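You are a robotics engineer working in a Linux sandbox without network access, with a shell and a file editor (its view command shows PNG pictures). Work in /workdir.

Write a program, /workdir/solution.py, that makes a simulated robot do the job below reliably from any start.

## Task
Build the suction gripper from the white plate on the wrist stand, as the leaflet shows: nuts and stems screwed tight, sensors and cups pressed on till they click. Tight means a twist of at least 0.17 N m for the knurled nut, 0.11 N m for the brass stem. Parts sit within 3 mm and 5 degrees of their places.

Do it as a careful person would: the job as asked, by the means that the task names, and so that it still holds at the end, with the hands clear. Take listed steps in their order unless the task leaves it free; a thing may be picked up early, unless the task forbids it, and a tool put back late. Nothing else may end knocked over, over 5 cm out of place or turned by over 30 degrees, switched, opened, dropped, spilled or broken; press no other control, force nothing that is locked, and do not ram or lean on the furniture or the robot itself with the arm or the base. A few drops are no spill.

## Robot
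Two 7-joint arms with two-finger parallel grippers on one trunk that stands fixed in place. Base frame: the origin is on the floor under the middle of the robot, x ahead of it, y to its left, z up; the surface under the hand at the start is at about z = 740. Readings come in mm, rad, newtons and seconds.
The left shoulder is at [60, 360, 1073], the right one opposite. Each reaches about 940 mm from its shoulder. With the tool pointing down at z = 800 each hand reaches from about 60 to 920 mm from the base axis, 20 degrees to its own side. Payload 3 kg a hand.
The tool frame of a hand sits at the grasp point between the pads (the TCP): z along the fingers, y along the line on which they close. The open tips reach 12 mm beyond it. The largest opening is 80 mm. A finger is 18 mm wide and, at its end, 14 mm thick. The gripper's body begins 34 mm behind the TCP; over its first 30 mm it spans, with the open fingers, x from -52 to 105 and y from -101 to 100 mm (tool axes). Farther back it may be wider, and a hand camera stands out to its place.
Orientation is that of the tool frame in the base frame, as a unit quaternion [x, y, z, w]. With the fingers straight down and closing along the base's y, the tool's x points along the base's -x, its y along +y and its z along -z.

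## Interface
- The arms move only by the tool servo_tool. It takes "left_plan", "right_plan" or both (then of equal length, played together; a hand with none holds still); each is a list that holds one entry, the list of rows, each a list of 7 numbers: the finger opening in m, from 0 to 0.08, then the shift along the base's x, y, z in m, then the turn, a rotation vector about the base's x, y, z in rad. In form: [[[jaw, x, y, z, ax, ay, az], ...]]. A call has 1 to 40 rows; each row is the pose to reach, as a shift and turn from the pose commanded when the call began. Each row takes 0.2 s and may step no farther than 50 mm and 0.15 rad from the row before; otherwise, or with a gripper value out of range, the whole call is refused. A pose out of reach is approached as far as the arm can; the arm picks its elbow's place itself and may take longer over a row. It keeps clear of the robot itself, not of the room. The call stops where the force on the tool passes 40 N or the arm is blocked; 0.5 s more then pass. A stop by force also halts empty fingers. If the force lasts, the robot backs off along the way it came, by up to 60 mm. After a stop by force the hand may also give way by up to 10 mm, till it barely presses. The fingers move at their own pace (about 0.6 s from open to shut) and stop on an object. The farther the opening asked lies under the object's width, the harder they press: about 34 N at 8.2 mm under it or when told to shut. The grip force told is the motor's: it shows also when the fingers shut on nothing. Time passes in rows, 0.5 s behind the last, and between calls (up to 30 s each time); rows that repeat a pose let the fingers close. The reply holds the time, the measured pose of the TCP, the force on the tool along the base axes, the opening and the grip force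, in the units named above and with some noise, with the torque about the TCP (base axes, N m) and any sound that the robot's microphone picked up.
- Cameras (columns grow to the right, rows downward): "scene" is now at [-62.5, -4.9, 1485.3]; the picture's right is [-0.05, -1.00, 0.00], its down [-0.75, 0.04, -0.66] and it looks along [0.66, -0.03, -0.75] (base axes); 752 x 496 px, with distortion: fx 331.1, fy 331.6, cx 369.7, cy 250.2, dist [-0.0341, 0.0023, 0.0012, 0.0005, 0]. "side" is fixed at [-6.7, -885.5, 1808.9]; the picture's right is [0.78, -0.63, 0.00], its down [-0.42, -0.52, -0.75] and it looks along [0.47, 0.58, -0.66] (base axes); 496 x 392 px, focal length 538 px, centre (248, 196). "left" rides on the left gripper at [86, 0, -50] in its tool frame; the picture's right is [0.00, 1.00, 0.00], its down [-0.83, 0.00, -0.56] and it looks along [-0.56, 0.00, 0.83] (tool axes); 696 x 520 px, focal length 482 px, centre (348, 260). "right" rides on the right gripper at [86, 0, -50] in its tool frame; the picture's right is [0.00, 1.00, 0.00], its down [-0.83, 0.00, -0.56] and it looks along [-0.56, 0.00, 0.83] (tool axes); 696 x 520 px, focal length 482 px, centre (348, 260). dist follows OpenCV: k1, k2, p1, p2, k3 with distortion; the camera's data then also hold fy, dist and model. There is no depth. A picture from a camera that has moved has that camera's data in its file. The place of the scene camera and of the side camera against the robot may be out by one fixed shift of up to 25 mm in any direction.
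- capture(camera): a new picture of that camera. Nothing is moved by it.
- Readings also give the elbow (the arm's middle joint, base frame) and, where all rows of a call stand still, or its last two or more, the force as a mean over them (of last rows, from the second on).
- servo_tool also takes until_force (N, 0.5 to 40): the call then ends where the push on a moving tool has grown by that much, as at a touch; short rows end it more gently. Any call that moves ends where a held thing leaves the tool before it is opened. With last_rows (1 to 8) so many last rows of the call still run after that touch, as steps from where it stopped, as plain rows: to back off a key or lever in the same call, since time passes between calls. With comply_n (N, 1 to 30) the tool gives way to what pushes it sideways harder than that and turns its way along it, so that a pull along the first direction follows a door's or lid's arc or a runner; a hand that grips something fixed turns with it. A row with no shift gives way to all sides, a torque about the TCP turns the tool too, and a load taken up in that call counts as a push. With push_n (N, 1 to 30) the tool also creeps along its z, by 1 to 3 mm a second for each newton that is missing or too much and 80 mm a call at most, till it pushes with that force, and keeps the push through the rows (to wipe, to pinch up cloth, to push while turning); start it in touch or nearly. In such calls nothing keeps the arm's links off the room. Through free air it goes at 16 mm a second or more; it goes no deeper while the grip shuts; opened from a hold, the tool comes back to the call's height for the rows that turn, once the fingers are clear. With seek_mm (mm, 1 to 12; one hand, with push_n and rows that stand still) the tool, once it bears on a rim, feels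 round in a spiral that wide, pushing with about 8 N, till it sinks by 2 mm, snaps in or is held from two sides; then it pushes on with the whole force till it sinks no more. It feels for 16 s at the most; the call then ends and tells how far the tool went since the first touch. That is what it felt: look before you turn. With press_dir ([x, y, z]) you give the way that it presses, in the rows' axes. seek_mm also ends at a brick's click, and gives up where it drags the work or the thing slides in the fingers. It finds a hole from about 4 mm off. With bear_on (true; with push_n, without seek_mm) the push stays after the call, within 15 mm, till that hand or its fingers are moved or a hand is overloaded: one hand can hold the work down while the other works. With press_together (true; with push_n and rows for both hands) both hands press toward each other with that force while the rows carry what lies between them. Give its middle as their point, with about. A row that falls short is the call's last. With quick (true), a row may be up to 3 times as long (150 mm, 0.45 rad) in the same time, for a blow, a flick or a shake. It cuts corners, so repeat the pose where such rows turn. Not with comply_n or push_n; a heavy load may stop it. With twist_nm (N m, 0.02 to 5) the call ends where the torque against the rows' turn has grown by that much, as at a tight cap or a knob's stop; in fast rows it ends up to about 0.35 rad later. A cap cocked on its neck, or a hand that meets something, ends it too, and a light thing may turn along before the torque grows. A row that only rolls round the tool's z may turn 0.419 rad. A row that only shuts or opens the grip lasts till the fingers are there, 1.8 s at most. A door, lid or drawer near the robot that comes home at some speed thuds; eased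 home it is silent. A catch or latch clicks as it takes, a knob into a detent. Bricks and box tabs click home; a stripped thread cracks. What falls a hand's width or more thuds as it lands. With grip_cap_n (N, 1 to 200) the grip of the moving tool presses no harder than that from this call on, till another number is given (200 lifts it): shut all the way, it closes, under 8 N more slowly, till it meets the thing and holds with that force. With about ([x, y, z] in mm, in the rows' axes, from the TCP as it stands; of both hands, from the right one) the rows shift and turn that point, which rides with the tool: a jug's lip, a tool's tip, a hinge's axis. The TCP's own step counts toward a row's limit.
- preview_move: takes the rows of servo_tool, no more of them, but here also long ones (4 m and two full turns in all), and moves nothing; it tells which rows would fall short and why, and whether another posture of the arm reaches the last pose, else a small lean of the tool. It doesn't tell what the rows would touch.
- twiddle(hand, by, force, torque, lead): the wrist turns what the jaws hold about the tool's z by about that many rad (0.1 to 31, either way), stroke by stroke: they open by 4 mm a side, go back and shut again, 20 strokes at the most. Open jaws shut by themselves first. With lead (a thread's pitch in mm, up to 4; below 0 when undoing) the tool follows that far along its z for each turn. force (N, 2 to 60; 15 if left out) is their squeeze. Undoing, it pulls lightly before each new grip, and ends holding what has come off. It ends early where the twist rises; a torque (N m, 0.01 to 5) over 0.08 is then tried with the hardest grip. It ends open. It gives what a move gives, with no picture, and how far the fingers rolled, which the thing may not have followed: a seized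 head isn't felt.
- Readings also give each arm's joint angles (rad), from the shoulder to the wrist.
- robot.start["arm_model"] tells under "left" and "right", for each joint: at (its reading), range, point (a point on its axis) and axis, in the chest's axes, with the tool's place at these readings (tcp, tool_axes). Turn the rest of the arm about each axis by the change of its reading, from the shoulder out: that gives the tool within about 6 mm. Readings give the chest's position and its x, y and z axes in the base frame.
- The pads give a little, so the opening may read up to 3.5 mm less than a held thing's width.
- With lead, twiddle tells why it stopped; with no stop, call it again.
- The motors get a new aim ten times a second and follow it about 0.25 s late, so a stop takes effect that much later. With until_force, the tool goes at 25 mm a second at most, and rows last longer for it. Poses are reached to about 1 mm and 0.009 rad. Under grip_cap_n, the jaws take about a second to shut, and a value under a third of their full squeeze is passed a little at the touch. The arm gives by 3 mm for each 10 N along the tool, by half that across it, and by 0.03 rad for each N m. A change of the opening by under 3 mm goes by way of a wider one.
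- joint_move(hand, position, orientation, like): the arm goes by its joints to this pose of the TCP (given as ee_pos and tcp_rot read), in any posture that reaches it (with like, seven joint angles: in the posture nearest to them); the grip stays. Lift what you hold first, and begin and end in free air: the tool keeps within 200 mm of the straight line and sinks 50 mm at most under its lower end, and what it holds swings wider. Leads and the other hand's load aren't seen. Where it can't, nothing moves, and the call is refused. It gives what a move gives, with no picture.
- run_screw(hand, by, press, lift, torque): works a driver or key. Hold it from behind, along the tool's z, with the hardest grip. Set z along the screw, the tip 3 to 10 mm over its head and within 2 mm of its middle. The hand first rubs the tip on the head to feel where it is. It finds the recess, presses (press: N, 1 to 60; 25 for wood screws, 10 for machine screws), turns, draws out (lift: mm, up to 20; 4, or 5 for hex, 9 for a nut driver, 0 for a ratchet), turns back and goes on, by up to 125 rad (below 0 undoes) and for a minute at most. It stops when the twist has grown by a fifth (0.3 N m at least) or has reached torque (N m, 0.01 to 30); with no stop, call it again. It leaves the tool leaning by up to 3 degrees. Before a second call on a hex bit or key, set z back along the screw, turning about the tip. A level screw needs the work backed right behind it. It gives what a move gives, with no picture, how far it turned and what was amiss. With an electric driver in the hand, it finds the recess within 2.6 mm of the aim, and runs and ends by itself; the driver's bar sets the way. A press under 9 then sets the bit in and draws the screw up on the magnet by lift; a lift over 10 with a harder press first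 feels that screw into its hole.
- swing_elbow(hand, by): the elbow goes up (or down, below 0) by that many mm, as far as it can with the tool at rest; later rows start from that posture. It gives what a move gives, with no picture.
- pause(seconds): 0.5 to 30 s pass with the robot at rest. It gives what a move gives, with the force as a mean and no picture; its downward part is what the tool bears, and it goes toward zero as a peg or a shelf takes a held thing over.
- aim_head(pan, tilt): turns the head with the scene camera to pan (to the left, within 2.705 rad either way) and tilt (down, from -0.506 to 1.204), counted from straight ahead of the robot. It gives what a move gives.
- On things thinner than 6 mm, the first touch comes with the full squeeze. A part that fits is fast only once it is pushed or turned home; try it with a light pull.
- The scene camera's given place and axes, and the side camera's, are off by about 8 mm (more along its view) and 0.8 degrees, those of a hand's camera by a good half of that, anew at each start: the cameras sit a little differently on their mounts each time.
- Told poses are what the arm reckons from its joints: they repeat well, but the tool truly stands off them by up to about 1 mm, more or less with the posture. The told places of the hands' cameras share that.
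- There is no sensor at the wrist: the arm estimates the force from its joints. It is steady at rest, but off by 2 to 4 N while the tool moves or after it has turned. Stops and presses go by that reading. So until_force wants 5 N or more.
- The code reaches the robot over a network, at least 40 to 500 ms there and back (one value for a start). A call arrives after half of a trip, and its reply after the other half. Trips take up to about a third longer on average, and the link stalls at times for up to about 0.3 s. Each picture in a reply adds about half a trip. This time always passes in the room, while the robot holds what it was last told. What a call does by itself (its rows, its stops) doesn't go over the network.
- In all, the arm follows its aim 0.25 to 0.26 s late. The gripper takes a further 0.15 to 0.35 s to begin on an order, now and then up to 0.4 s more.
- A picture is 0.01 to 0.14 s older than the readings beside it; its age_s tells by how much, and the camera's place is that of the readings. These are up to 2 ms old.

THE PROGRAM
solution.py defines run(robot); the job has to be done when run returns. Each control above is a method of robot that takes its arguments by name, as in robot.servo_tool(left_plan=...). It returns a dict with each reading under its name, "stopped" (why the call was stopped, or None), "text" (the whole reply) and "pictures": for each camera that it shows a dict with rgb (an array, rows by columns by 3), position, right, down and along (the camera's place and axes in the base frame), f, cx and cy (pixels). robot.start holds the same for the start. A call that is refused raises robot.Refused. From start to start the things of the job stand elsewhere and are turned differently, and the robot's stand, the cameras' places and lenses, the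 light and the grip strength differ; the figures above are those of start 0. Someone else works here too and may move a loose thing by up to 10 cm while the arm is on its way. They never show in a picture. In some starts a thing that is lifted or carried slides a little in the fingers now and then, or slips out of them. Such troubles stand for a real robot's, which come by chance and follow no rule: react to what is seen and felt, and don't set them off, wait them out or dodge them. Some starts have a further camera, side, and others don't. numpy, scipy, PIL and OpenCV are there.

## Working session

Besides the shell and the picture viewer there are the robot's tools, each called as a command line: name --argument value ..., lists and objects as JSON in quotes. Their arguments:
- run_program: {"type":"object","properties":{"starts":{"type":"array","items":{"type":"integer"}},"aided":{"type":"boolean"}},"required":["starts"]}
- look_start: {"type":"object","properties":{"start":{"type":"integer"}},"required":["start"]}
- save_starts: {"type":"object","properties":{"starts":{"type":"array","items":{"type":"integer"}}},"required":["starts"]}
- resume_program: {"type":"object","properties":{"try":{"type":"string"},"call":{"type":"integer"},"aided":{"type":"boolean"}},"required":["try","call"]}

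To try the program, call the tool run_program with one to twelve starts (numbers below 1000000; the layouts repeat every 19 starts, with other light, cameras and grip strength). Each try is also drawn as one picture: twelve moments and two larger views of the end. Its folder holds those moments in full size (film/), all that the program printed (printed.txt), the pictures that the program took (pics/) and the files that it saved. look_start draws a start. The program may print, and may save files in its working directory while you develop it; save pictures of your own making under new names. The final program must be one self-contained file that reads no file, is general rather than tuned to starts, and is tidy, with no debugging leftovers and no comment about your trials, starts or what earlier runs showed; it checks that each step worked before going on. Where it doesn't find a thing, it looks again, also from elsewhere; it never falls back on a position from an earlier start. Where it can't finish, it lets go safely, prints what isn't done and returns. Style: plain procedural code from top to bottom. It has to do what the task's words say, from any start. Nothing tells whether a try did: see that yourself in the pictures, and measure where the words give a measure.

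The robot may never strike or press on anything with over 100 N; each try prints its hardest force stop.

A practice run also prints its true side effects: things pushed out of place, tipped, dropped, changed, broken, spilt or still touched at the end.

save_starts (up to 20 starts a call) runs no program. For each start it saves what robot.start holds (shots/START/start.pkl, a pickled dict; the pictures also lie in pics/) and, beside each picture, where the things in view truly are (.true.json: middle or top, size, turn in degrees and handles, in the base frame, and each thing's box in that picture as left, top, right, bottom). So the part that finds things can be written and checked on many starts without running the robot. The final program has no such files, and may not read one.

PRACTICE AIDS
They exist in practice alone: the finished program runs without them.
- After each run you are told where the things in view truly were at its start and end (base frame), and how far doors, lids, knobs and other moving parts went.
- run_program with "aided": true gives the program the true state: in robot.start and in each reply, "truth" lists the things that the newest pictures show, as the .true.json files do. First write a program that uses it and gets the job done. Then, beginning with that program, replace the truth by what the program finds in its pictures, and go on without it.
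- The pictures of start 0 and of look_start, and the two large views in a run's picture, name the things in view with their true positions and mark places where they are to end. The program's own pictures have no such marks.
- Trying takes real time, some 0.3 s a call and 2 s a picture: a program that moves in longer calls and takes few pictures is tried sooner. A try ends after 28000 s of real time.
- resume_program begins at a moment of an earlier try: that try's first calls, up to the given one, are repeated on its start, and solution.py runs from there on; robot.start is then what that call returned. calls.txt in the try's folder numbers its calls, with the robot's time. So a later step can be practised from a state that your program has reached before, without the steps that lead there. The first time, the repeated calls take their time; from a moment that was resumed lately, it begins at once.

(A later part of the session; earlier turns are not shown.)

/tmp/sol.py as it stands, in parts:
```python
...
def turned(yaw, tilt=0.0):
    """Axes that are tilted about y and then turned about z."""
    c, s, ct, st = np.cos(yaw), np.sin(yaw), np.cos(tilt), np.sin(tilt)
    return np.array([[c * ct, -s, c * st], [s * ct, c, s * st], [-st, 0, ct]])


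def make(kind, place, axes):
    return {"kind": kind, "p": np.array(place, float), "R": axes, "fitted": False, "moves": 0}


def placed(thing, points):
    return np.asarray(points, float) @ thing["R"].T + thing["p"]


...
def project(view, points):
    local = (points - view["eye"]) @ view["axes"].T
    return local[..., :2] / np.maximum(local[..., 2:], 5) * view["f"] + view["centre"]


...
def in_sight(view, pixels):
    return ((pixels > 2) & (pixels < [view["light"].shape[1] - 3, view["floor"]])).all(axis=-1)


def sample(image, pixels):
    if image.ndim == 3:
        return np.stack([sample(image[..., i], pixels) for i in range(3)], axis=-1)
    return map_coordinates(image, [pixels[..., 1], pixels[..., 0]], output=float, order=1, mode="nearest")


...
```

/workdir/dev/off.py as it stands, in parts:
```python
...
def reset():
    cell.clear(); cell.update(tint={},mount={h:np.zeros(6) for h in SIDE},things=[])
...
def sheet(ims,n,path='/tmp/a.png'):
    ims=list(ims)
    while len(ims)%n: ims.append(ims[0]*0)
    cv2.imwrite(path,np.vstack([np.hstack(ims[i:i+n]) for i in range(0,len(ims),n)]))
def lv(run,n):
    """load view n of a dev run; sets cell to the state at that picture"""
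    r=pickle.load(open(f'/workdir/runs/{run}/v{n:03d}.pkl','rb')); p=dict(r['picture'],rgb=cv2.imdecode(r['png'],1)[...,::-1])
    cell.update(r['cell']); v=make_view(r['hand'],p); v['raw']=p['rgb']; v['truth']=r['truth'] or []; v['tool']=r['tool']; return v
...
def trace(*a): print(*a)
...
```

```bash
cd /workdir/dev; grep -c "plate has slipped" ../runs/0{24,35,36}_*/printed.txt | grep -v ':0'; grep "SURVEY\|AWKWARD\|PLAN\|INSPECT\|PUT\|SETBACK" ../runs/039_start110/trace.txt | head -48 | sed 's/array//g; s/  */ /g; s/ t0 s0\.[0-9]*//g; s/\([0-9][0-9]\)\.[0-9]*/\1/g' | cut -c1-190; echo; grep "SURVEY\|PLAN\|PUT\|SETBACK" ../runs/035_start110/trace.txt | head -22 | sed 's/array//g; s/  */ /g; s/ t0 s0\.[0-9]*//g' | cut -c1-150; for d in ../runs/036_*; do echo -n "$(basename $d | cut -c10-):$(tail -1 $d/calls.txt | cut -d' ' -f2) "; done
```

```text
../runs/036_start128/printed.txt:1
[43 90s p20] SURVEY plate(604,13,752 y86) holder(689,306,740 y90) stand(710,0.4,740 y90) leaflet(955,112,740 y92) spacer(749,-239,740 y120) rest(604,13,740 y86) stem(483,125,740 y19) cup(778
[43 90s p20] AWKWARD plate(604,13,752 y86) nut(730,161,740 y0.0) nut(793,120,740 y0.0) cup(803,-114,740 y0.0) stem(856,434,740 y-7.9) stem(785,57,740 y34) cup(659,-225,740 y0.0) sensor(878,3
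[45 90s p20] PLAN ('left', 'nut(730,161,740 y0.0)', ([730, 161, 755 , -0.26, 0. ]), ([526 , 180 , 755 , -0.26, 0. ]))
[50 113s p22] INSPECT left nut(730,161,740 y0.0) -> nut(729,160,739 y-0.0) last view 0.77 [ 0.24 -0.07 -0. ]
[50 113s p22] AWKWARD plate(604,13,752 y86) nut(793,120,740 y0.0) cup(803,-114,740 y0.0) stem(856,434,740 y-7.9) stem(785,57,740 y34) cup(659,-225,740 y0.0) sensor(878,358,740 y0.0) nut(729,
[52 113s p22] PLAN ('left', 'nut(729,160,739 y-0.0)', ([729, 160, 754, -0.26, 0. ]), ([526 , 180 , 755 , -0.26, 0. ]))
[60 132s p23] PUT left nut(526,179,740 y0.0) [526 180 754 -0.26 0. ]
[62 136s p23] AWKWARD plate(604,13,752 y86) nut(793,120,740 y0.0) cup(803,-114,740 y0.0) stem(856,434,740 y-7.9) stem(785,57,740 y34) cup(659,-225,740 y0.0) sensor(878,358,740 y0.0)
[65 143s p23] PLAN ('right', 'cup(659,-225,740 y0.0)', ([ 659, -225, 765 , 0.26, 0. ]), ([ 508 , -198 , 765 , 0.26, 0. ]))
[69 151s p25] INSPECT right cup(659,-225,740 y0.0) -> cup(659,-225,740 y0.0) last view 0.94 [ 0.11 -0.04 -0. ]
[69 151s p25] AWKWARD plate(604,13,752 y86) nut(793,120,740 y0.0) cup(803,-114,740 y0.0) stem(856,434,740 y-7.9) stem(785,57,740 y34) sensor(878,358,740 y0.0) cup(659,-225,740 y0.0)
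[71 151s p25] PLAN ('right', 'cup(659,-225,740 y0.0)', ([ 659, -225, 765 , 0.26, 0. ]), ([ 508 , -198 , 765 , 0.26, 0. ]))
[79 169s p26] PUT right cup(508,-197,740 y0.0) [ 508 -197 765 0.26 -0. ]
[81 174s p26] AWKWARD plate(604,13,752 y86) nut(793,120,740 y0.0) cup(803,-114,740 y0.0) stem(856,434,740 y-7.9) stem(785,57,740 y34) sensor(878,358,740 y0.0)
[83 174s p26] PLAN ('right', 'cup(803,-114,740 y0.0)', ([ 803, -114, 765 , 0. , 0.22]), ([526 , -36 , 765 , 0.52, 0.22]))
[89 184s p28] INSPECT right cup(803,-114,740 y0.0) -> cup(803,-113,740 y-0.0) last view 0.08 [-0.76 11 0. ]
[89 184s p28] SETBACK the cup is no longer where it was @ run>fit_part>make_room>shift>carry_out>inspect
[116 228s p40] SURVEY stand(710,0.4,740 y90) leaflet(955,112,740 y92) rest(604,13,740 y86) plate(604,13,750 y86) holder(689,307,740 y90) spacer(749,-239,739 y120) cup(754,-152,740 y-0.0) ste
[116 228s p40] AWKWARD plate(604,13,750 y86) cup(754,-152,740 y-0.0) nut(793,120,740 y0.0) stem(856,434,740 y-8.2) stem(785,57,740 y34) sensor(878,358,740 y0.0)
[119 247s p40] PLAN ('right', 'cup(754,-152,740 y-0.0)', ([ 754, -152, 765 , 0.79, 0. ]), ([526 , -36 , 765 , 0.79, 0. ]))
[124 257s p42] INSPECT right cup(754,-152,740 y-0.0) -> cup(753,-152,740 y-0.0) last view 1.0 [ 0.14 0.07 -0. ]
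[124 257s p42] AWKWARD plate(604,13,750 y86) nut(793,120,740 y0.0) stem(856,434,740 y-8.2) stem(785,57,740 y34) sensor(878,358,740 y0.0) cup(753,-152,740 y-0.0)
[126 257s p42] PLAN ('right', 'cup(753,-152,740 y-0.0)', ([ 753, -151, 765, 0.79, 0. ]), ([526 , -36 , 765 , 0.79, 0. ]))
[134 275s p43] PUT right cup(525,-36,740 y-0.2) [525 -36 764 0.79 0. ]
[136 280s p43] AWKWARD plate(604,13,750 y86) nut(793,120,740 y0.0) stem(856,434,740 y-8.2) stem(785,57,740 y34) sensor(878,358,740 y0.0)
[139 287s p43] PLAN ('left', 'stem(856,434,740 y-8.2)', ([856, 434, 762 , -0.14, 0.22]), ([490 , 252 , 762 , -0.14, 0.22]))
[145 297s p45] INSPECT left stem(856,434,740 y-8.2) -> stem(857,432,739 y-14) last view 0.63 [-0.04 -0.01 0. ]
[145 297s p45] AWKWARD plate(604,13,750 y86) nut(793,120,740 y0.0) stem(785,57,740 y34) sensor(878,358,740 y0.0) stem(857,432,739 y-14)
[147 297s p45] PLAN ('left', 'stem(857,432,739 y-14)', ([857, 432, 761, -0.26, 0.22]), ([490 , 252 , 762 , -0.26, 0.22]))
[156 317s p46] PUT left stem(490,251,740 y-16) [489 251 761 -0.26 0.22]
[158 322s p46] AWKWARD plate(604,13,750 y86) nut(793,120,740 y0.0) stem(785,57,740 y34) sensor(878,358,740 y0.0)
[160 322s p46] PLAN ('left', 'nut(793,120,740 y0.0)', ([793, 120 , 755 , 0.52, 0. ]), ([ 508 , -126 , 755 , -0.52, 0. ]))
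[166 331s p48] INSPECT left nut(793,120,740 y0.0) -> nut(792,119,739 y0.0) last view 0.8 [ 0.04 -0.01 -0. ]
[166 331s p48] AWKWARD plate(604,13,750 y86) stem(785,57,740 y34) sensor(878,358,740 y0.0) nut(792,119,739 y0.0)
[168 331s p48] PLAN ('left', 'nut(792,119,739 y0.0)', ([792, 119, 754 , 0.52, 0. ]), ([ 508 , -126 , 755 , -0.52, 0. ]))
[176 349s p49] PUT left nut(507,-126,740 y-59) [ 507 -126 754 -0.52 0. ]
[178 354s p49] AWKWARD plate(604,13,750 y86) stem(785,57,740 y34) sensor(878,358,740 y0.0)
[180 354s p49] PLAN ('left', 'sensor(878,358,740 y0.0)', ([877, 358, 772 , -0.79, 0.44]), ([544 , 90 , 772 , -1.31, 0.44]))
[186 366s p51] INSPECT left sensor(878,358,740 y0.0) -> sensor(878,356,739 y-0.0) last view 0.68 [ 0.11 -0.09 -0. ]
[186 366s p51] AWKWARD plate(604,13,750 y86) stem(785,57,740 y34) sensor(878,356,739 y-0.0)
[188 366s p51] PLAN ('left', 'sensor(878,356,739 y-0.0)', ([878, 360, 770, -0.79, 0.44]), ([543, 93 , 770 , -1.31, 0.44]))
[196 393s p52] PUT left sensor(542,89,740 y-30) [543 93 769 -1.31 0.44]
[198 398s p52] AWKWARD plate(604,13,750 y86) stem(785,57,740 y34)
[200 398s p52] PLAN ('left', 'stem(785,57,740 y34)', ([786, 60, 764, -0.45, 0.11]), ([471, -0.03, 764, 0.08, 0.11]))
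[206 413s p54] INSPECT left stem(785,57,740 y34) -> stem(783,58,739 y37) last view 0.67 [ 0.1 -0.11 -0. ]
[206 413s p54] AWKWARD plate(604,13,750 y86) stem(783,58,739 y37)
[208 413s p54] PLAN ('left', 'stem(783,58,739 y37)', ([783 , 57, 761, -0.12, 0. ]), ([472 , 198 , 762 , 0.4, 0. ]))
[214 429s p54] SETBACK the stem has slipped out of the fingers @ run>fit_part>make_room>shift>carry_out>put_down>travel>move>send>send

122:1271.2 123:2886.2 124:1367.8 125:1335.4 126:2216.5 127:1408.0 128:4341.1 129:1934.2 130:1356.4 131:1444.7 133:1512.0 137:2302.8 
```

```bash
cd /workdir/dev; cat > t45.py <<'E'
from off import *
import re
ims=[]; data=[]
for d in sorted(glob.glob('/workdir/runs/039*/trace.txt')+glob.glob('/workdir/runs/024*/trace.txt')+glob.glob('/workdir/runs/035*/trace.txt')):
    run=d.split('/')[-2]
    for m in re.finditer(r'p(\d+)\] (INSPECT \w+ plate\([^)]*\) -> |ON SEAT )plate\(([-\d.]+),([-\d.]+),([-\d.]+) y([-\d.]+) t(\d+) s([\d.]+)',open(d).read()):
        n=int(m.group(1)); x,y,z,yaw,t,s=map(float,m.groups()[2:])
        if t>6 or (m.group(2).startswith('ON') and s<.42): continue
        reset(); views=[lv(run,k) for k in (n-1,n)]; plate=make('plate',[x,y,z],turned(np.radians(yaw)))
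        tilt=[t['tilt'] for v in views for t in v['truth'] if t['name']=='white tool plate'][:1]
        X,Y=np.meshgrid(np.arange(-130,130,.5),np.arange(-28,28,.5)); P=placed(plate,np.stack([X,Y,X*0+8],-1))
        row=[np.where(in_sight(v,project(v,P)),sample(v['light'],project(v,P)),np.nan).astype(np.float32) for v in views]
        data.append((run,n,m.group(2)[:7],tilt,row))
pickle.dump(data,open('/tmp/marks.pkl','wb')); print(len(data))
for run,n,w,tilt,row in data[:7]+data[-3:]:
    ims+= [np.nan_to_num(r).astype(np.uint8) for r in row]; print(run,n,w,tilt)
sheet(ims,2)
E
python t45.py
```

```text
74
024_start100 37 INSPECT []
024_start100 49 INSPECT []
024_start100 52 ON SEAT []
024_start101 51 INSPECT []
024_start101 63 INSPECT []
024_start101 66 ON SEAT []
024_start102 61 INSPECT []
039_start110 255 ON SEAT [0]
039_start128 46 INSPECT [0]
039_start128 76 INSPECT [180]
```

View /tmp/a.png

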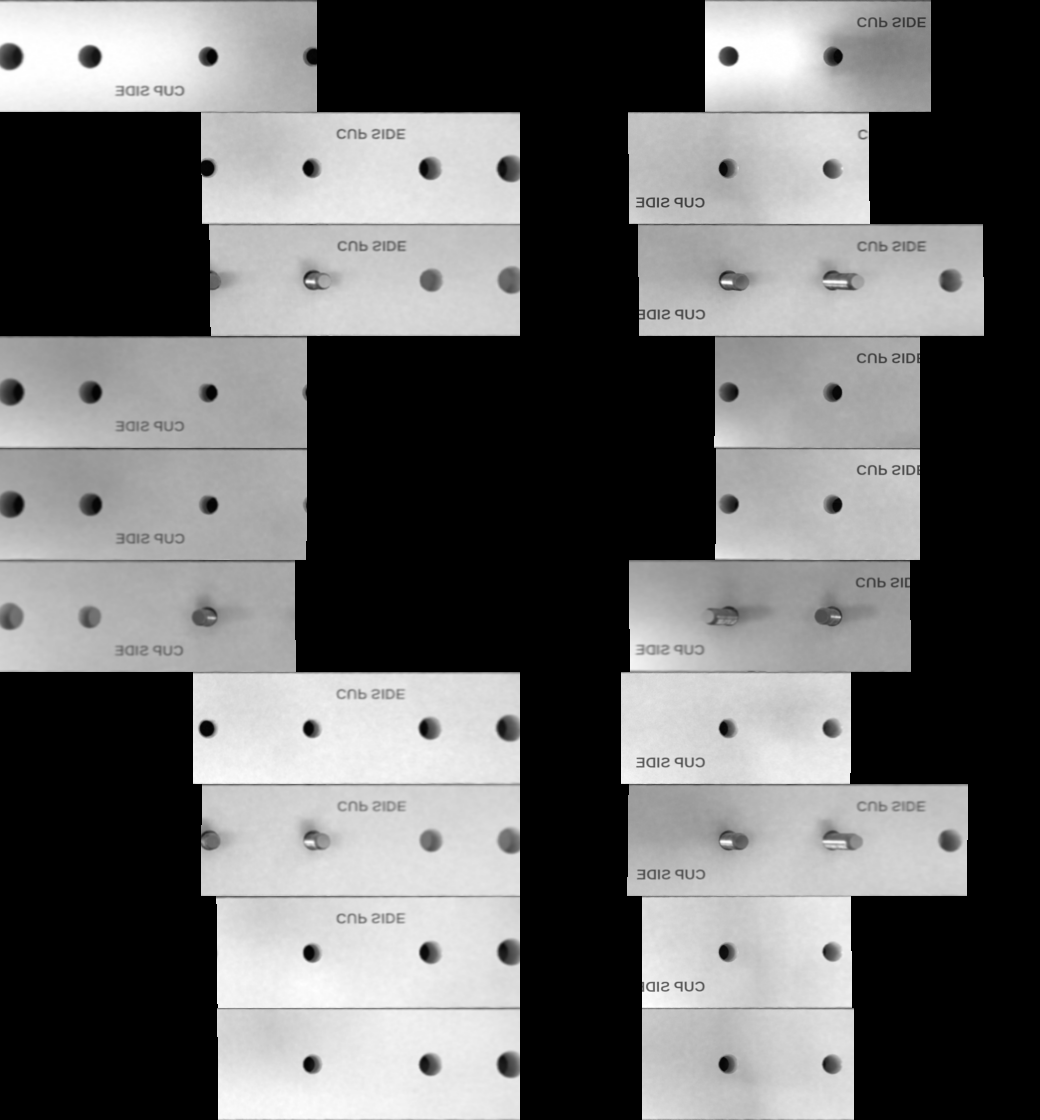

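```bash
cd /workdir/dev; ls -la src; wc -l src/*; cat build.py; cat ed.py
```

```text
total 96
drwxr-xr-x 2 agent agent  4096 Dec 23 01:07 .
drwxr-xr-x 3 agent agent  4096 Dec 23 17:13 ..
-rw-r--r-- 1 agent agent  6846 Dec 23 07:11 1_head.py
-rw-r--r-- 1 agent agent 11742 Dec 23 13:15 2_pictures.py
-rw-r--r-- 1 agent agent 11819 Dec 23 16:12 3_finding.py
-rw-r--r-- 1 agent agent 11664 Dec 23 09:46 4_motion.py
-rw-r--r-- 1 agent agent  6579 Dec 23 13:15 5_stock.py
-rw-r--r-- 1 agent agent 24274 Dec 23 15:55 6_handling.py
-rw-r--r-- 1 agent agent 12027 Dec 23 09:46 7_fitting.py
  166 src/1_head.py
  229 src/2_pictures.py
  207 src/3_finding.py
  248 src/4_motion.py
  119 src/5_stock.py
  476 src/6_handling.py
  262 src/7_fitting.py
 1707 total
"""python build.py final | dev [max_setbacks] [state.pkl] [extra.py]"""
import glob,sys,base64,zlib
src=''.join(open(f).read() for f in sorted(glob.glob('/workdir/dev/src/[0-9]*.py')))
if sys.argv[1]=='final':
    src=''.join(l for l in src.splitlines(True) if not l.rstrip().endswith('# DEV'))
else:
    state=base64.b64encode(zlib.compress(open(sys.argv[3],'rb').read())).decode() if len(sys.argv)>3 and sys.argv[3]!='-' else ''
    src+=f'\nMAX_SETBACKS={sys.argv[2] if len(sys.argv)>2 else 99}\nSTATE={state!r}\n'+open('/workdir/dev/devhooks.py').read()
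    if len(sys.argv)>4: src+=open(sys.argv[4]).read()
compile(src,'s','exec'); open('/workdir/solution.py','w').write(src); print(len(src.splitlines()),'lines')
def sub(f,*pairs):
    p=__import__('glob').glob('/workdir/dev/src/'+f[0]+'*.py')[0]; s=open(p).read()
    for a,b in zip(pairs[::2],pairs[1::2]):
        assert a in s,(f,a); s=s.replace(a,b)
    open(p,'w').write(s)
def swap(f,a,b,new):
    p=__import__('glob').glob('/workdir/dev/src/'+f[0]+'*.py')[0]; s=open(p).read(); i=s.index(a); j=s.index(b,i) if b else len(s); open(p,'w').write(s[:i]+new+s[j:])
```

```bash
cd /workdir/dev; cat src/0* src/1* src/2* 2>/dev/null
```

```text
"""Builds the suction gripper on the wrist stand in the leaflet's order: spacer, plate, nuts, stems, sensors, cups.

Lengths are in mm and angles in rad, in the base frame. A thing is a dict with its kind, the place "p" of the middle
of its foot and its axes "R". A hand's pose is (x, y, z, yaw, pitch): the fingers always close along a level line,
yaw is counted on without wrapping, and a pitch above 0 leans the hand over to the side of its camera.
"""
from itertools import product, takewhile

import cv2
import numpy as np
from scipy.ndimage import map_coordinates
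from scipy.optimize import least_squares
from scipy.spatial import ConvexHull
from scipy.spatial.transform import Rotation

TABLE = 740.0
HIGH_UP = TABLE + 280
SIDE = {"left": 1, "right": -1}
OTHER = {"left": "right", "right": "left"}
UP = np.array([0.0, 0.0, 1.0])
CAMERA_IN_TOOL = np.array([86.0, 0.0, -50.0])
CAMERA_AXES_IN_TOOL = np.array([[0, 1, 0], [-0.8269, 0, -0.5623], [-0.5623, 0, 0.8269]])

# All that is known of the robot and the bench; run() fills it in.
cell = {}


class Setback(Exception):
    """A step did not work out; the bench is looked over and the step is tried again."""


# ---------------------------------------------------------------------------------------------------------------------
# The shapes of the things, each a list of convex pieces in the thing's own frame
# ---------------------------------------------------------------------------------------------------------------------

def lathe(*profile, sides=32, x=0.0, y=0.0):
    """The corners of a round piece with the given (radius, height) profile."""
    angles = np.arange(sides) * 2 * np.pi / sides
    return np.array([[x + r * np.cos(a), y + r * np.sin(a), z] for r, z in profile for a in angles])


def slab(length, width, *heights):
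    return np.array([[i * length / 2, j * width / 2, z] for i in (-1, 1) for j in (-1, 1) for z in heights])


STUDS = (-26, 26)
FLANGE_TOP, STUD_TOP = 50.0, 88.0
SHAPES = {
    "stand": [slab(140, 100, 0, 10), lathe((27, 10), (27, 38)), lathe((40, 38), (40, FLANGE_TOP))]
             + [lathe((3.9, FLANGE_TOP), (3.9, STUD_TOP - 1), (3, STUD_TOP), x=x) for x in STUDS],
    "leaflet": [np.vstack([slab(420, 193, 0), slab(420, 4, 265)])],
    "holder": [slab(160, 104, 0, 17)],
    "rest": [slab(200, 14, 0, 4)] + [slab(12, 70, 0, 12) + [x, 0, 0] for x in (-104, 104)],
    "spacer": [np.vstack([slab(90, 48, 1.5, 16.5), slab(87.5, 45.5, 0, 18)])],
    "plate": [slab(380, 56, 0, 8)],
    "nut": [lathe((11.2, 0), (12, 1), (12, 13), (11.2, 14))],
    "stem": [lathe((4.2, 0), (4.9, 1), (4.9, 7)), lathe((10.9, 7), (10.9, 24), sides=6),
             lathe((4.5, 24), (4.5, 32), (3.3, 34))],
    "sensor": [lathe((5.2, 0), (6, 1), (6, 10.5)), lathe((8, 10.5), (8, 34)), lathe((7.5, 34), (7.5, 44), (6.7, 45))],
    "cup": [lathe((10.5, 0), (10.5, 12)), lathe((10.5, 12), (17.5, 16), (17.5, 18), (11, 22)),
            lathe((11, 22), (19, 29), (19, 30))],
}
HOLES = {
    "spacer": [lathe((4.8, 18), x=x) for x in STUDS],
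    "plate": [lathe((r, 8), x=side * x) for x, r in ((26, 4.75), (85, 5.65), (125, 6.65), (165, 5.65))
              for side in (-1, 1)],
}
SCREWS = [lathe((6, 10), (5.3, 16), x=x, y=y) for x in (-56, 56) for y in (-36, 36)]
# What marks an empty seat, in the frame of the part that is to sit there: the stud or the hole's rim.
SEAT_MARKS = {"nut": [([lathe((3.9, 1), (3.9, 11), (3, 12))], "rgb")], "stem": [([lathe((5.65, 7))], "dark")],
              "sensor": [([lathe((6.65, 10.5))], "dark")]}
COLOUR = {"leaflet": "not green", "rest": "black", "spacer": "blue", "nut": "black", "stem": "brass",
          "sensor": "orange", "cup": "black"}
# Where along the plate the small parts go.
SEATS = {"nut": STUDS, "stem": (-165, -85, 85, 165), "sensor": (-125, 125), "cup": (-165, -85, 85, 165)}
STEPS = [("spacer", 0), ("plate", 0)] + [(kind, offset) for kind in SEATS for offset in SEATS[kind]]
# For each part: the height over its foot at which it is held and its width there; then the height over the bench of
# its foot when it is home, and how far over that it meets its seat and has entered it.
GRIP_HEIGHT = {"spacer": 15, "plate": 9, "nut": 15, "stem": 22, "sensor": 32, "cup": 25}
LYING_GRIP = {"nut": 7, "stem": 17, "sensor": 33, "cup": 23}
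WIDTH = {"spacer": 48, "plate": 56, "nut": 24, "stem": 21, "sensor": 16, "cup": 37}
HOME = {"spacer": 50, "plate": 68, "nut": 76, "stem": 69, "sensor": 65.5, "cup": 92}
MEETS = {"spacer": 38, "plate": 20, "nut": 12, "stem": 7, "sensor": 10.5, "cup": 11}
ENTERED = {"spacer": 2, "plate": 2, "nut": 10, "stem": 5.3, "sensor": 9.3, "cup": 9.7}
# The twist in N m that counts as tight, and the turns that it takes at least to get there.
TIGHT = {"nut": 0.17, "stem": 0.11}
TURNS = {"nut": 6.6, "stem": 3.0}
LEAD = 1.25
# The ways in which a small part can rest: the tilt of its axis and the height of its foot.
RESTS = {"nut": [(0, 0), (np.pi / 2, 11.5)], "stem": [(0, 0), (np.pi / 2, 9.5)], "sensor": [(0, 0), (np.pi / 2, 8)],
         "cup": [(0, 0), (np.pi, 30), (1.45, 15.3), (1.16, 9.6)]}


def turned(yaw, tilt=0.0):
    """Axes that are tilted about y and then turned about z."""
    c, s, ct, st = np.cos(yaw), np.sin(yaw), np.cos(tilt), np.sin(tilt)
    return np.array([[c * ct, -s, c * st], [s * ct, c, s * st], [-st, 0, ct]])


def make(kind, place, axes):
    return {"kind": kind, "p": np.array(place, float), "R": axes, "fitted": False, "moves": 0}


def placed(thing, points):
    return np.asarray(points, float) @ thing["R"].T + thing["p"]


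def seen_from(frame, thing):
    """The thing in the frame's own axes."""
    return dict(thing, p=(thing["p"] - frame["p"]) @ frame["R"], R=frame["R"].T @ thing["R"])


def carried_by(frame, thing):
    return dict(thing, p=placed(frame, thing["p"]), R=frame["R"] @ thing["R"])


def heading(thing):
    return np.arctan2(-thing["R"][0, 1], thing["R"][1, 1])


def tilt_of(thing):
    return np.arccos(np.clip(thing["R"][2, 2], -1, 1))


def upright(thing):
    return tilt_of(thing) < 0.12


def height_of(kind):
    return SHAPES[kind][-1][:, 2].max()


def middle(thing):
    return placed(thing, UP * height_of(thing["kind"]) / 2)


def things_of(*kinds):
    return [thing for thing in cell["things"] if thing["kind"] in kinds]


def loose(*kinds):
    return [thing for thing in things_of(*kinds) if not thing["fitted"]]


def others(thing):
    return [other for other in cell["things"] if other is not thing]


def missing():
    return [kind for kind in SHAPES if len(things_of(kind)) < len(SEATS.get(kind, [0]))]


def the(kind):
    if not things_of(kind):
        raise Setback(f"the {kind} is not to be seen")
    return things_of(kind)[0]


def wrapped(angle, period=2 * np.pi):
    return (angle + period / 2) % period - period / 2


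def span(vector):
    return np.linalg.norm(vector, axis=-1)


# ---------------------------------------------------------------------------------------------------------------------
# Pictures
# ---------------------------------------------------------------------------------------------------------------------

def ramp(values, none, full):
    return np.clip((values - none) / (full - none), 0, 1)


def make_view(hand, picture):
    """A hand camera's picture with its geometry and one map for each colour, judged against the bench's green."""
    rgb = picture["rgb"].astype(np.float32)
    if hand not in cell["tint"]:
        green = (rgb[..., 1] > 1.1 * rgb[..., 0]) & (rgb[..., 1] > rgb[..., 2])
        if green.mean() < 0.05:
            raise Setback("the bench is not to be seen")
        cell["tint"][hand] = np.median(rgb[green], axis=0)
    rgb /= cell["tint"][hand]
    smooth = cv2.GaussianBlur(rgb, (0, 0), 0.9) + 0.02
    light = smooth[..., 1]
    red, blue = smooth[..., 0] / light, smooth[..., 2] / light
    warm = ramp(blue, 0.85, 0.6) * ramp(light, 0.1, 0.2)
    plain = ramp(red, 1.08, 1.22) * ramp(blue, 0.85, 1.0)
    green = ramp(red, 1.22, 1.08) * ramp(blue, 0.65, 0.85) * ramp(blue, 1.5, 1.25) * ramp(light, 0.15, 0.3)
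    layers = {
        "rgb": cv2.GaussianBlur(rgb, (0, 0), 0.6), "light": light, "dark": light.max() - light,
        "green": green, "not green": 1 - green,
        "grey": plain * ramp(light, 0.4, 0.6),
        "black": np.maximum(plain * ramp(light, 0.85, 0.65), ramp(light, 0.48, 0.3) * (1 - warm)),
        "brass": warm * ramp(red, 2.15, 1.9),
        "orange": ramp(red, 1.6, 2.1) * ramp(blue, 1.0, 0.8),
        "blue": ramp(blue / red, 1.4, 2.0),
    }
    # Many views are kept at a time, so each layer is stored in bytes, with the worth of one unit.
    units = {name: max(image.max(), np.float32(1)) / 255 for name, image in layers.items()}
    view = {name: np.round(image / units[name]).astype(np.uint8) for name, image in layers.items()}
    left, _, right = np.linalg.svd(np.array([picture["right"], picture["down"], picture["along"]], float))
    view.update(hand=hand, units=units, told_eye=np.array(picture["position"], float), told_axes=left @ right,
                f=picture["f"], centre=np.array([picture["cx"], picture["cy"]]) - 0.5)
    return mounted(view, cell["mount"][hand])


def layer(view, name):
    """One of a view's maps, down to the row where the fingers begin."""
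    return view[name][:int(view["floor"])] * view["units"][name]


def mounted(view, mount):
    """The view with its camera shifted and turned on the mount; "floor" is the row where the fingers begin."""
    view = dict(view, eye=view["told_eye"] + mount[:3] @ view["told_axes"],
                axes=Rotation.from_rotvec(mount[3:]).as_matrix() @ view["told_axes"])
    tips = view["told_eye"] + ([9, 0, 12] - CAMERA_IN_TOOL) @ CAMERA_AXES_IN_TOOL.T @ view["told_axes"]
    view["floor"] = min(project(view, tips)[1] - (8 if mount.any() else 50), len(view["light"]) - 2)
    return view


def project(view, points):
    local = (points - view["eye"]) @ view["axes"].T
    return local[..., :2] / np.maximum(local[..., 2:], 5) * view["f"] + view["centre"]


def on_level(view, pixels, z):
    """Where the rays through the pixels meet the height z."""
    rays = (np.asarray(pixels) - view["centre"]) / view["f"] @ view["axes"][:2] + view["axes"][2]
    return view["eye"] + rays * (z - view["eye"][2]) / np.minimum(rays[..., 2:], -0.01)


def pixels_per_mm(view, point):
    return view["f"] / max((point - view["eye"]) @ view["axes"][2], 5)


def in_sight(view, pixels):
    return ((pixels > 2) & (pixels < [view["light"].shape[1] - 3, view["floor"]])).all(axis=-1)


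def sample(image, pixels):
    if image.ndim == 3:
        return np.stack([sample(image[..., i], pixels) for i in range(3)], axis=-1)
    return map_coordinates(image, [pixels[..., 1], pixels[..., 0]], output=float, order=1, mode="nearest")


def hull(view, corners):
    """The corners on a convex piece's outline, in order, and their pixels."""
    pixels = project(view, corners)
    order = cv2.convexHull(pixels.astype(np.float32), returnPoints=False).ravel()
    return corners[order], pixels[order]


def within(polygon, pixels):
    sides = np.roll(polygon, -1, axis=0) - polygon
    offsets = pixels[:, None] - polygon
    return (sides[:, 0] * offsets[..., 1] >= sides[:, 1] * offsets[..., 0]).all(axis=1)


def exposed(view, thing, pixels):
    """Which of a thing's pixels are in sight and not behind the plate or the stand's flange."""
    seen = in_sight(view, pixels)
    for other in things_of("plate", "stand"):
        roof = placed(other, coloured(other["kind"])[0][0][0])
        if thing["kind"] in SEATS and middle(thing)[2] < roof[:, 2].min():
            seen &= ~within(hull(view, roof)[1], pixels)
    return seen


def outline(view, thing, pieces):
    """Points on the visible outline of the thing's pieces, in its own frame, with the picture's outward normals."""
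    hulls = [hull(view, placed(thing, piece)) for piece in pieces]
    points, normals = [], []
    for corners, polygon in hulls:
        sides = np.roll(polygon, -1, axis=0) - polygon
        ends = np.cumsum(span(sides))
        count = int(np.clip(ends[-1] / 3, 16, 90))
        along = (np.arange(count) + 0.5) * ends[-1] / count
        side = np.searchsorted(ends, along)
        share = ((ends[side] - along) / span(sides[side]))[:, None]
        point = share * corners[side] + (1 - share) * np.roll(corners, -1, axis=0)[side]
        normal = sides[side, ::-1] * [1, -1] / span(sides[side])[:, None]
        outside = project(view, point) + normal
        seen = exposed(view, thing, outside)
        for cover in (other for _, other in hulls if other is not polygon):
            seen &= ~within(cover, outside)
        points.append((point[seen] - thing["p"]) @ thing["R"])
        normals.append(normal[seen])
    return np.vstack(points), np.vstack(normals)


def edge_offsets(view, name, pixels, normals, reach):
    """How far along each normal the strongest edge lies, and its strength; a colour map has to fall outward."""
    steps = np.linspace(-reach, reach, 2 * int(reach * 2) + 3)
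    line = pixels[:, None] + normals[:, None] * steps[:, None]
    inner, outer = (sample(view[name], line + side * normals[:, None]) * view["units"][name] for side in (-0.8, 0.8))
    fall = span(inner - outer) if name == "rgb" else inner - outer
    best = (fall * (1 - 0.4 * (steps / reach) ** 2)).argmax(axis=1)
    strength = fall[np.arange(len(best)), best]
    weights = np.maximum(fall - 0.6 * strength[:, None], 0) * (abs(steps - steps[best, None]) < 1.5) + 1e-9
    return weights @ steps / weights.sum(axis=1), strength


def fit(views, thing, features, slack, reaches, frame=np.eye(3)):
    """Shifts and turns a thing till its outlines lie on the pictures' edges.

    features: (pieces, name of the layer) pairs. slack: the likely shift along and turn about each axis of the frame.
    reaches: how far to search in each round. Returns the moved thing and the share of the outline that met an edge.
    """
    thing, moved, share = dict(thing), np.zeros(6), 0.0
    prior = np.diag(1 / np.maximum(slack, 1e-6) ** 2)
    for reach in reaches:
        pivot, slopes, offsets, strengths, widths = middle(thing), [], [], [], []
        for view in views:
            for pieces, name in features:
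                local, normals = outline(view, thing, pieces)
                if len(local) == 0:
                    continue
                points = placed(thing, local)
                pixels = project(view, points)
                width = max(reach * pixels_per_mm(view, points.mean(axis=0)), 1.5)
                offset, strength = edge_offsets(view, name, pixels, normals, width)
                slope = np.stack([((project(view, points + 0.1 * axis) - pixels) * normals).sum(axis=1) / 0.1
                                  for axis in np.eye(3)], axis=1)
                slopes.append(np.hstack([slope @ frame, np.cross(points - pivot, slope) @ frame]))
                offsets.append(offset)
                strengths.append(ramp(strength, 0.04, 0.15))
                widths.append(np.full(len(offset), width))
        if not slopes:
            return thing, 0.0
        slopes, offsets, strengths, widths = map(np.concatenate, (slopes, offsets, strengths, widths))
        step = np.zeros(6)
        for scale in (1.0, 0.5, 0.3, 0.2, 0.2):
            weights = 0.3 * strengths / (1 + ((offsets - slopes @ step) / np.maximum(scale * widths, 0.6)) ** 2)
            step = np.linalg.solve(slopes.T * weights @ slopes + prior, slopes.T * weights @ offsets - prior @ moved)
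        moved += step
        turn = Rotation.from_rotvec(frame @ step[3:]).as_matrix()
        thing.update(p=pivot + frame @ step[:3] + turn @ (thing["p"] - pivot), R=turn @ thing["R"])
        near = abs(offsets - slopes @ step) < np.maximum(1.2, 0.45 * widths / max(reach, 1))
        share = np.mean(near & (strengths > 0.3))
    return thing, share


def silhouette(view, thing, pieces, corner=(0, 0), size=None):
    mask = np.zeros(view["light"].shape if size is None else size[::-1], np.uint8)
    for piece in pieces:
        cv2.fillConvexPoly(mask, np.round((hull(view, placed(thing, piece))[1] - corner) * 8).astype(np.int32), 1,
                           shift=3)
    return mask


def grown(mask, pixels):
    return cv2.dilate(mask, cv2.getStructuringElement(cv2.MORPH_ELLIPSE, (2 * int(pixels) + 1,) * 2))


def shown(kind, fitted=False):
    """The pieces of a thing that show well. On the plate, a sensor's foot is sunk and a stem's flats mirror it."""
    if fitted and kind == "stem":
        return [lathe((10.9, 23), (9.9, 24), sides=6), SHAPES[kind][2]]
    return SHAPES[kind][1:] if fitted and kind == "sensor" else SHAPES[kind]


def coloured(kind, tilt=0.0, fitted=False):
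    """A thing's pieces with the colours that they show; a sensor's body mostly mirrors the green bench."""
    if kind == "sensor":
        body = [piece * [0.85, 0.85, 1] for piece in SHAPES[kind][:2]]
        return [(SHAPES[kind][2:], "orange")] + ([(body, "grey")] if tilt > 1 else [])
    return [(SHAPES[kind][2:3] if kind == "stand" else shown(kind, fitted), COLOUR.get(kind, "grey"))]


def contrast(view, thing, pieces, colour):
    """The share of a colour inside the pieces' silhouette less that just outside; None if they are out of sight."""
    pixels = project(view, placed(thing, np.vstack(pieces)))
    if not in_sight(view, pixels).all() or exposed(view, thing, pixels).mean() < 0.85:
        return None
    rim = max(2.5 * pixels_per_mm(view, thing["p"]), 2)
    low, high = np.maximum(pixels.min(axis=0) - rim - 1, 0).astype(int), (pixels.max(axis=0) + rim + 2).astype(int)
    patch = view[colour][low[1]:high[1], low[0]:high[0]] * view["units"][colour]
    inside = silhouette(view, thing, pieces, low, patch.shape[::-1])
    around = grown(inside, rim) > inside
    if colour == "orange" and (view["eye"] - placed(thing, 34 * UP)) @ thing["R"][:, 2] < 0:
        inside &= 1 - silhouette(view, thing, SHAPES["sensor"][:2], low, patch.shape[::-1])
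    return patch[inside > 0].mean() - patch[around].mean() if inside.any() else None


def likeness(views, thing):
    """How well a thing matches the better half of the views that show its place, from 0 to 1."""
    means = []
    for pieces, colour in coloured(thing["kind"], tilt_of(thing), thing["fitted"]):
        scores = [contrast(view, thing, pieces, colour) for view in views]
        scores = sorted((score for score in scores if score is not None), reverse=True)
        means.append(np.mean(scores[:len(scores) // 2 + 1]) if scores else 0.0)
    return np.average(means, weights=(2, 1)[:len(means)])
```

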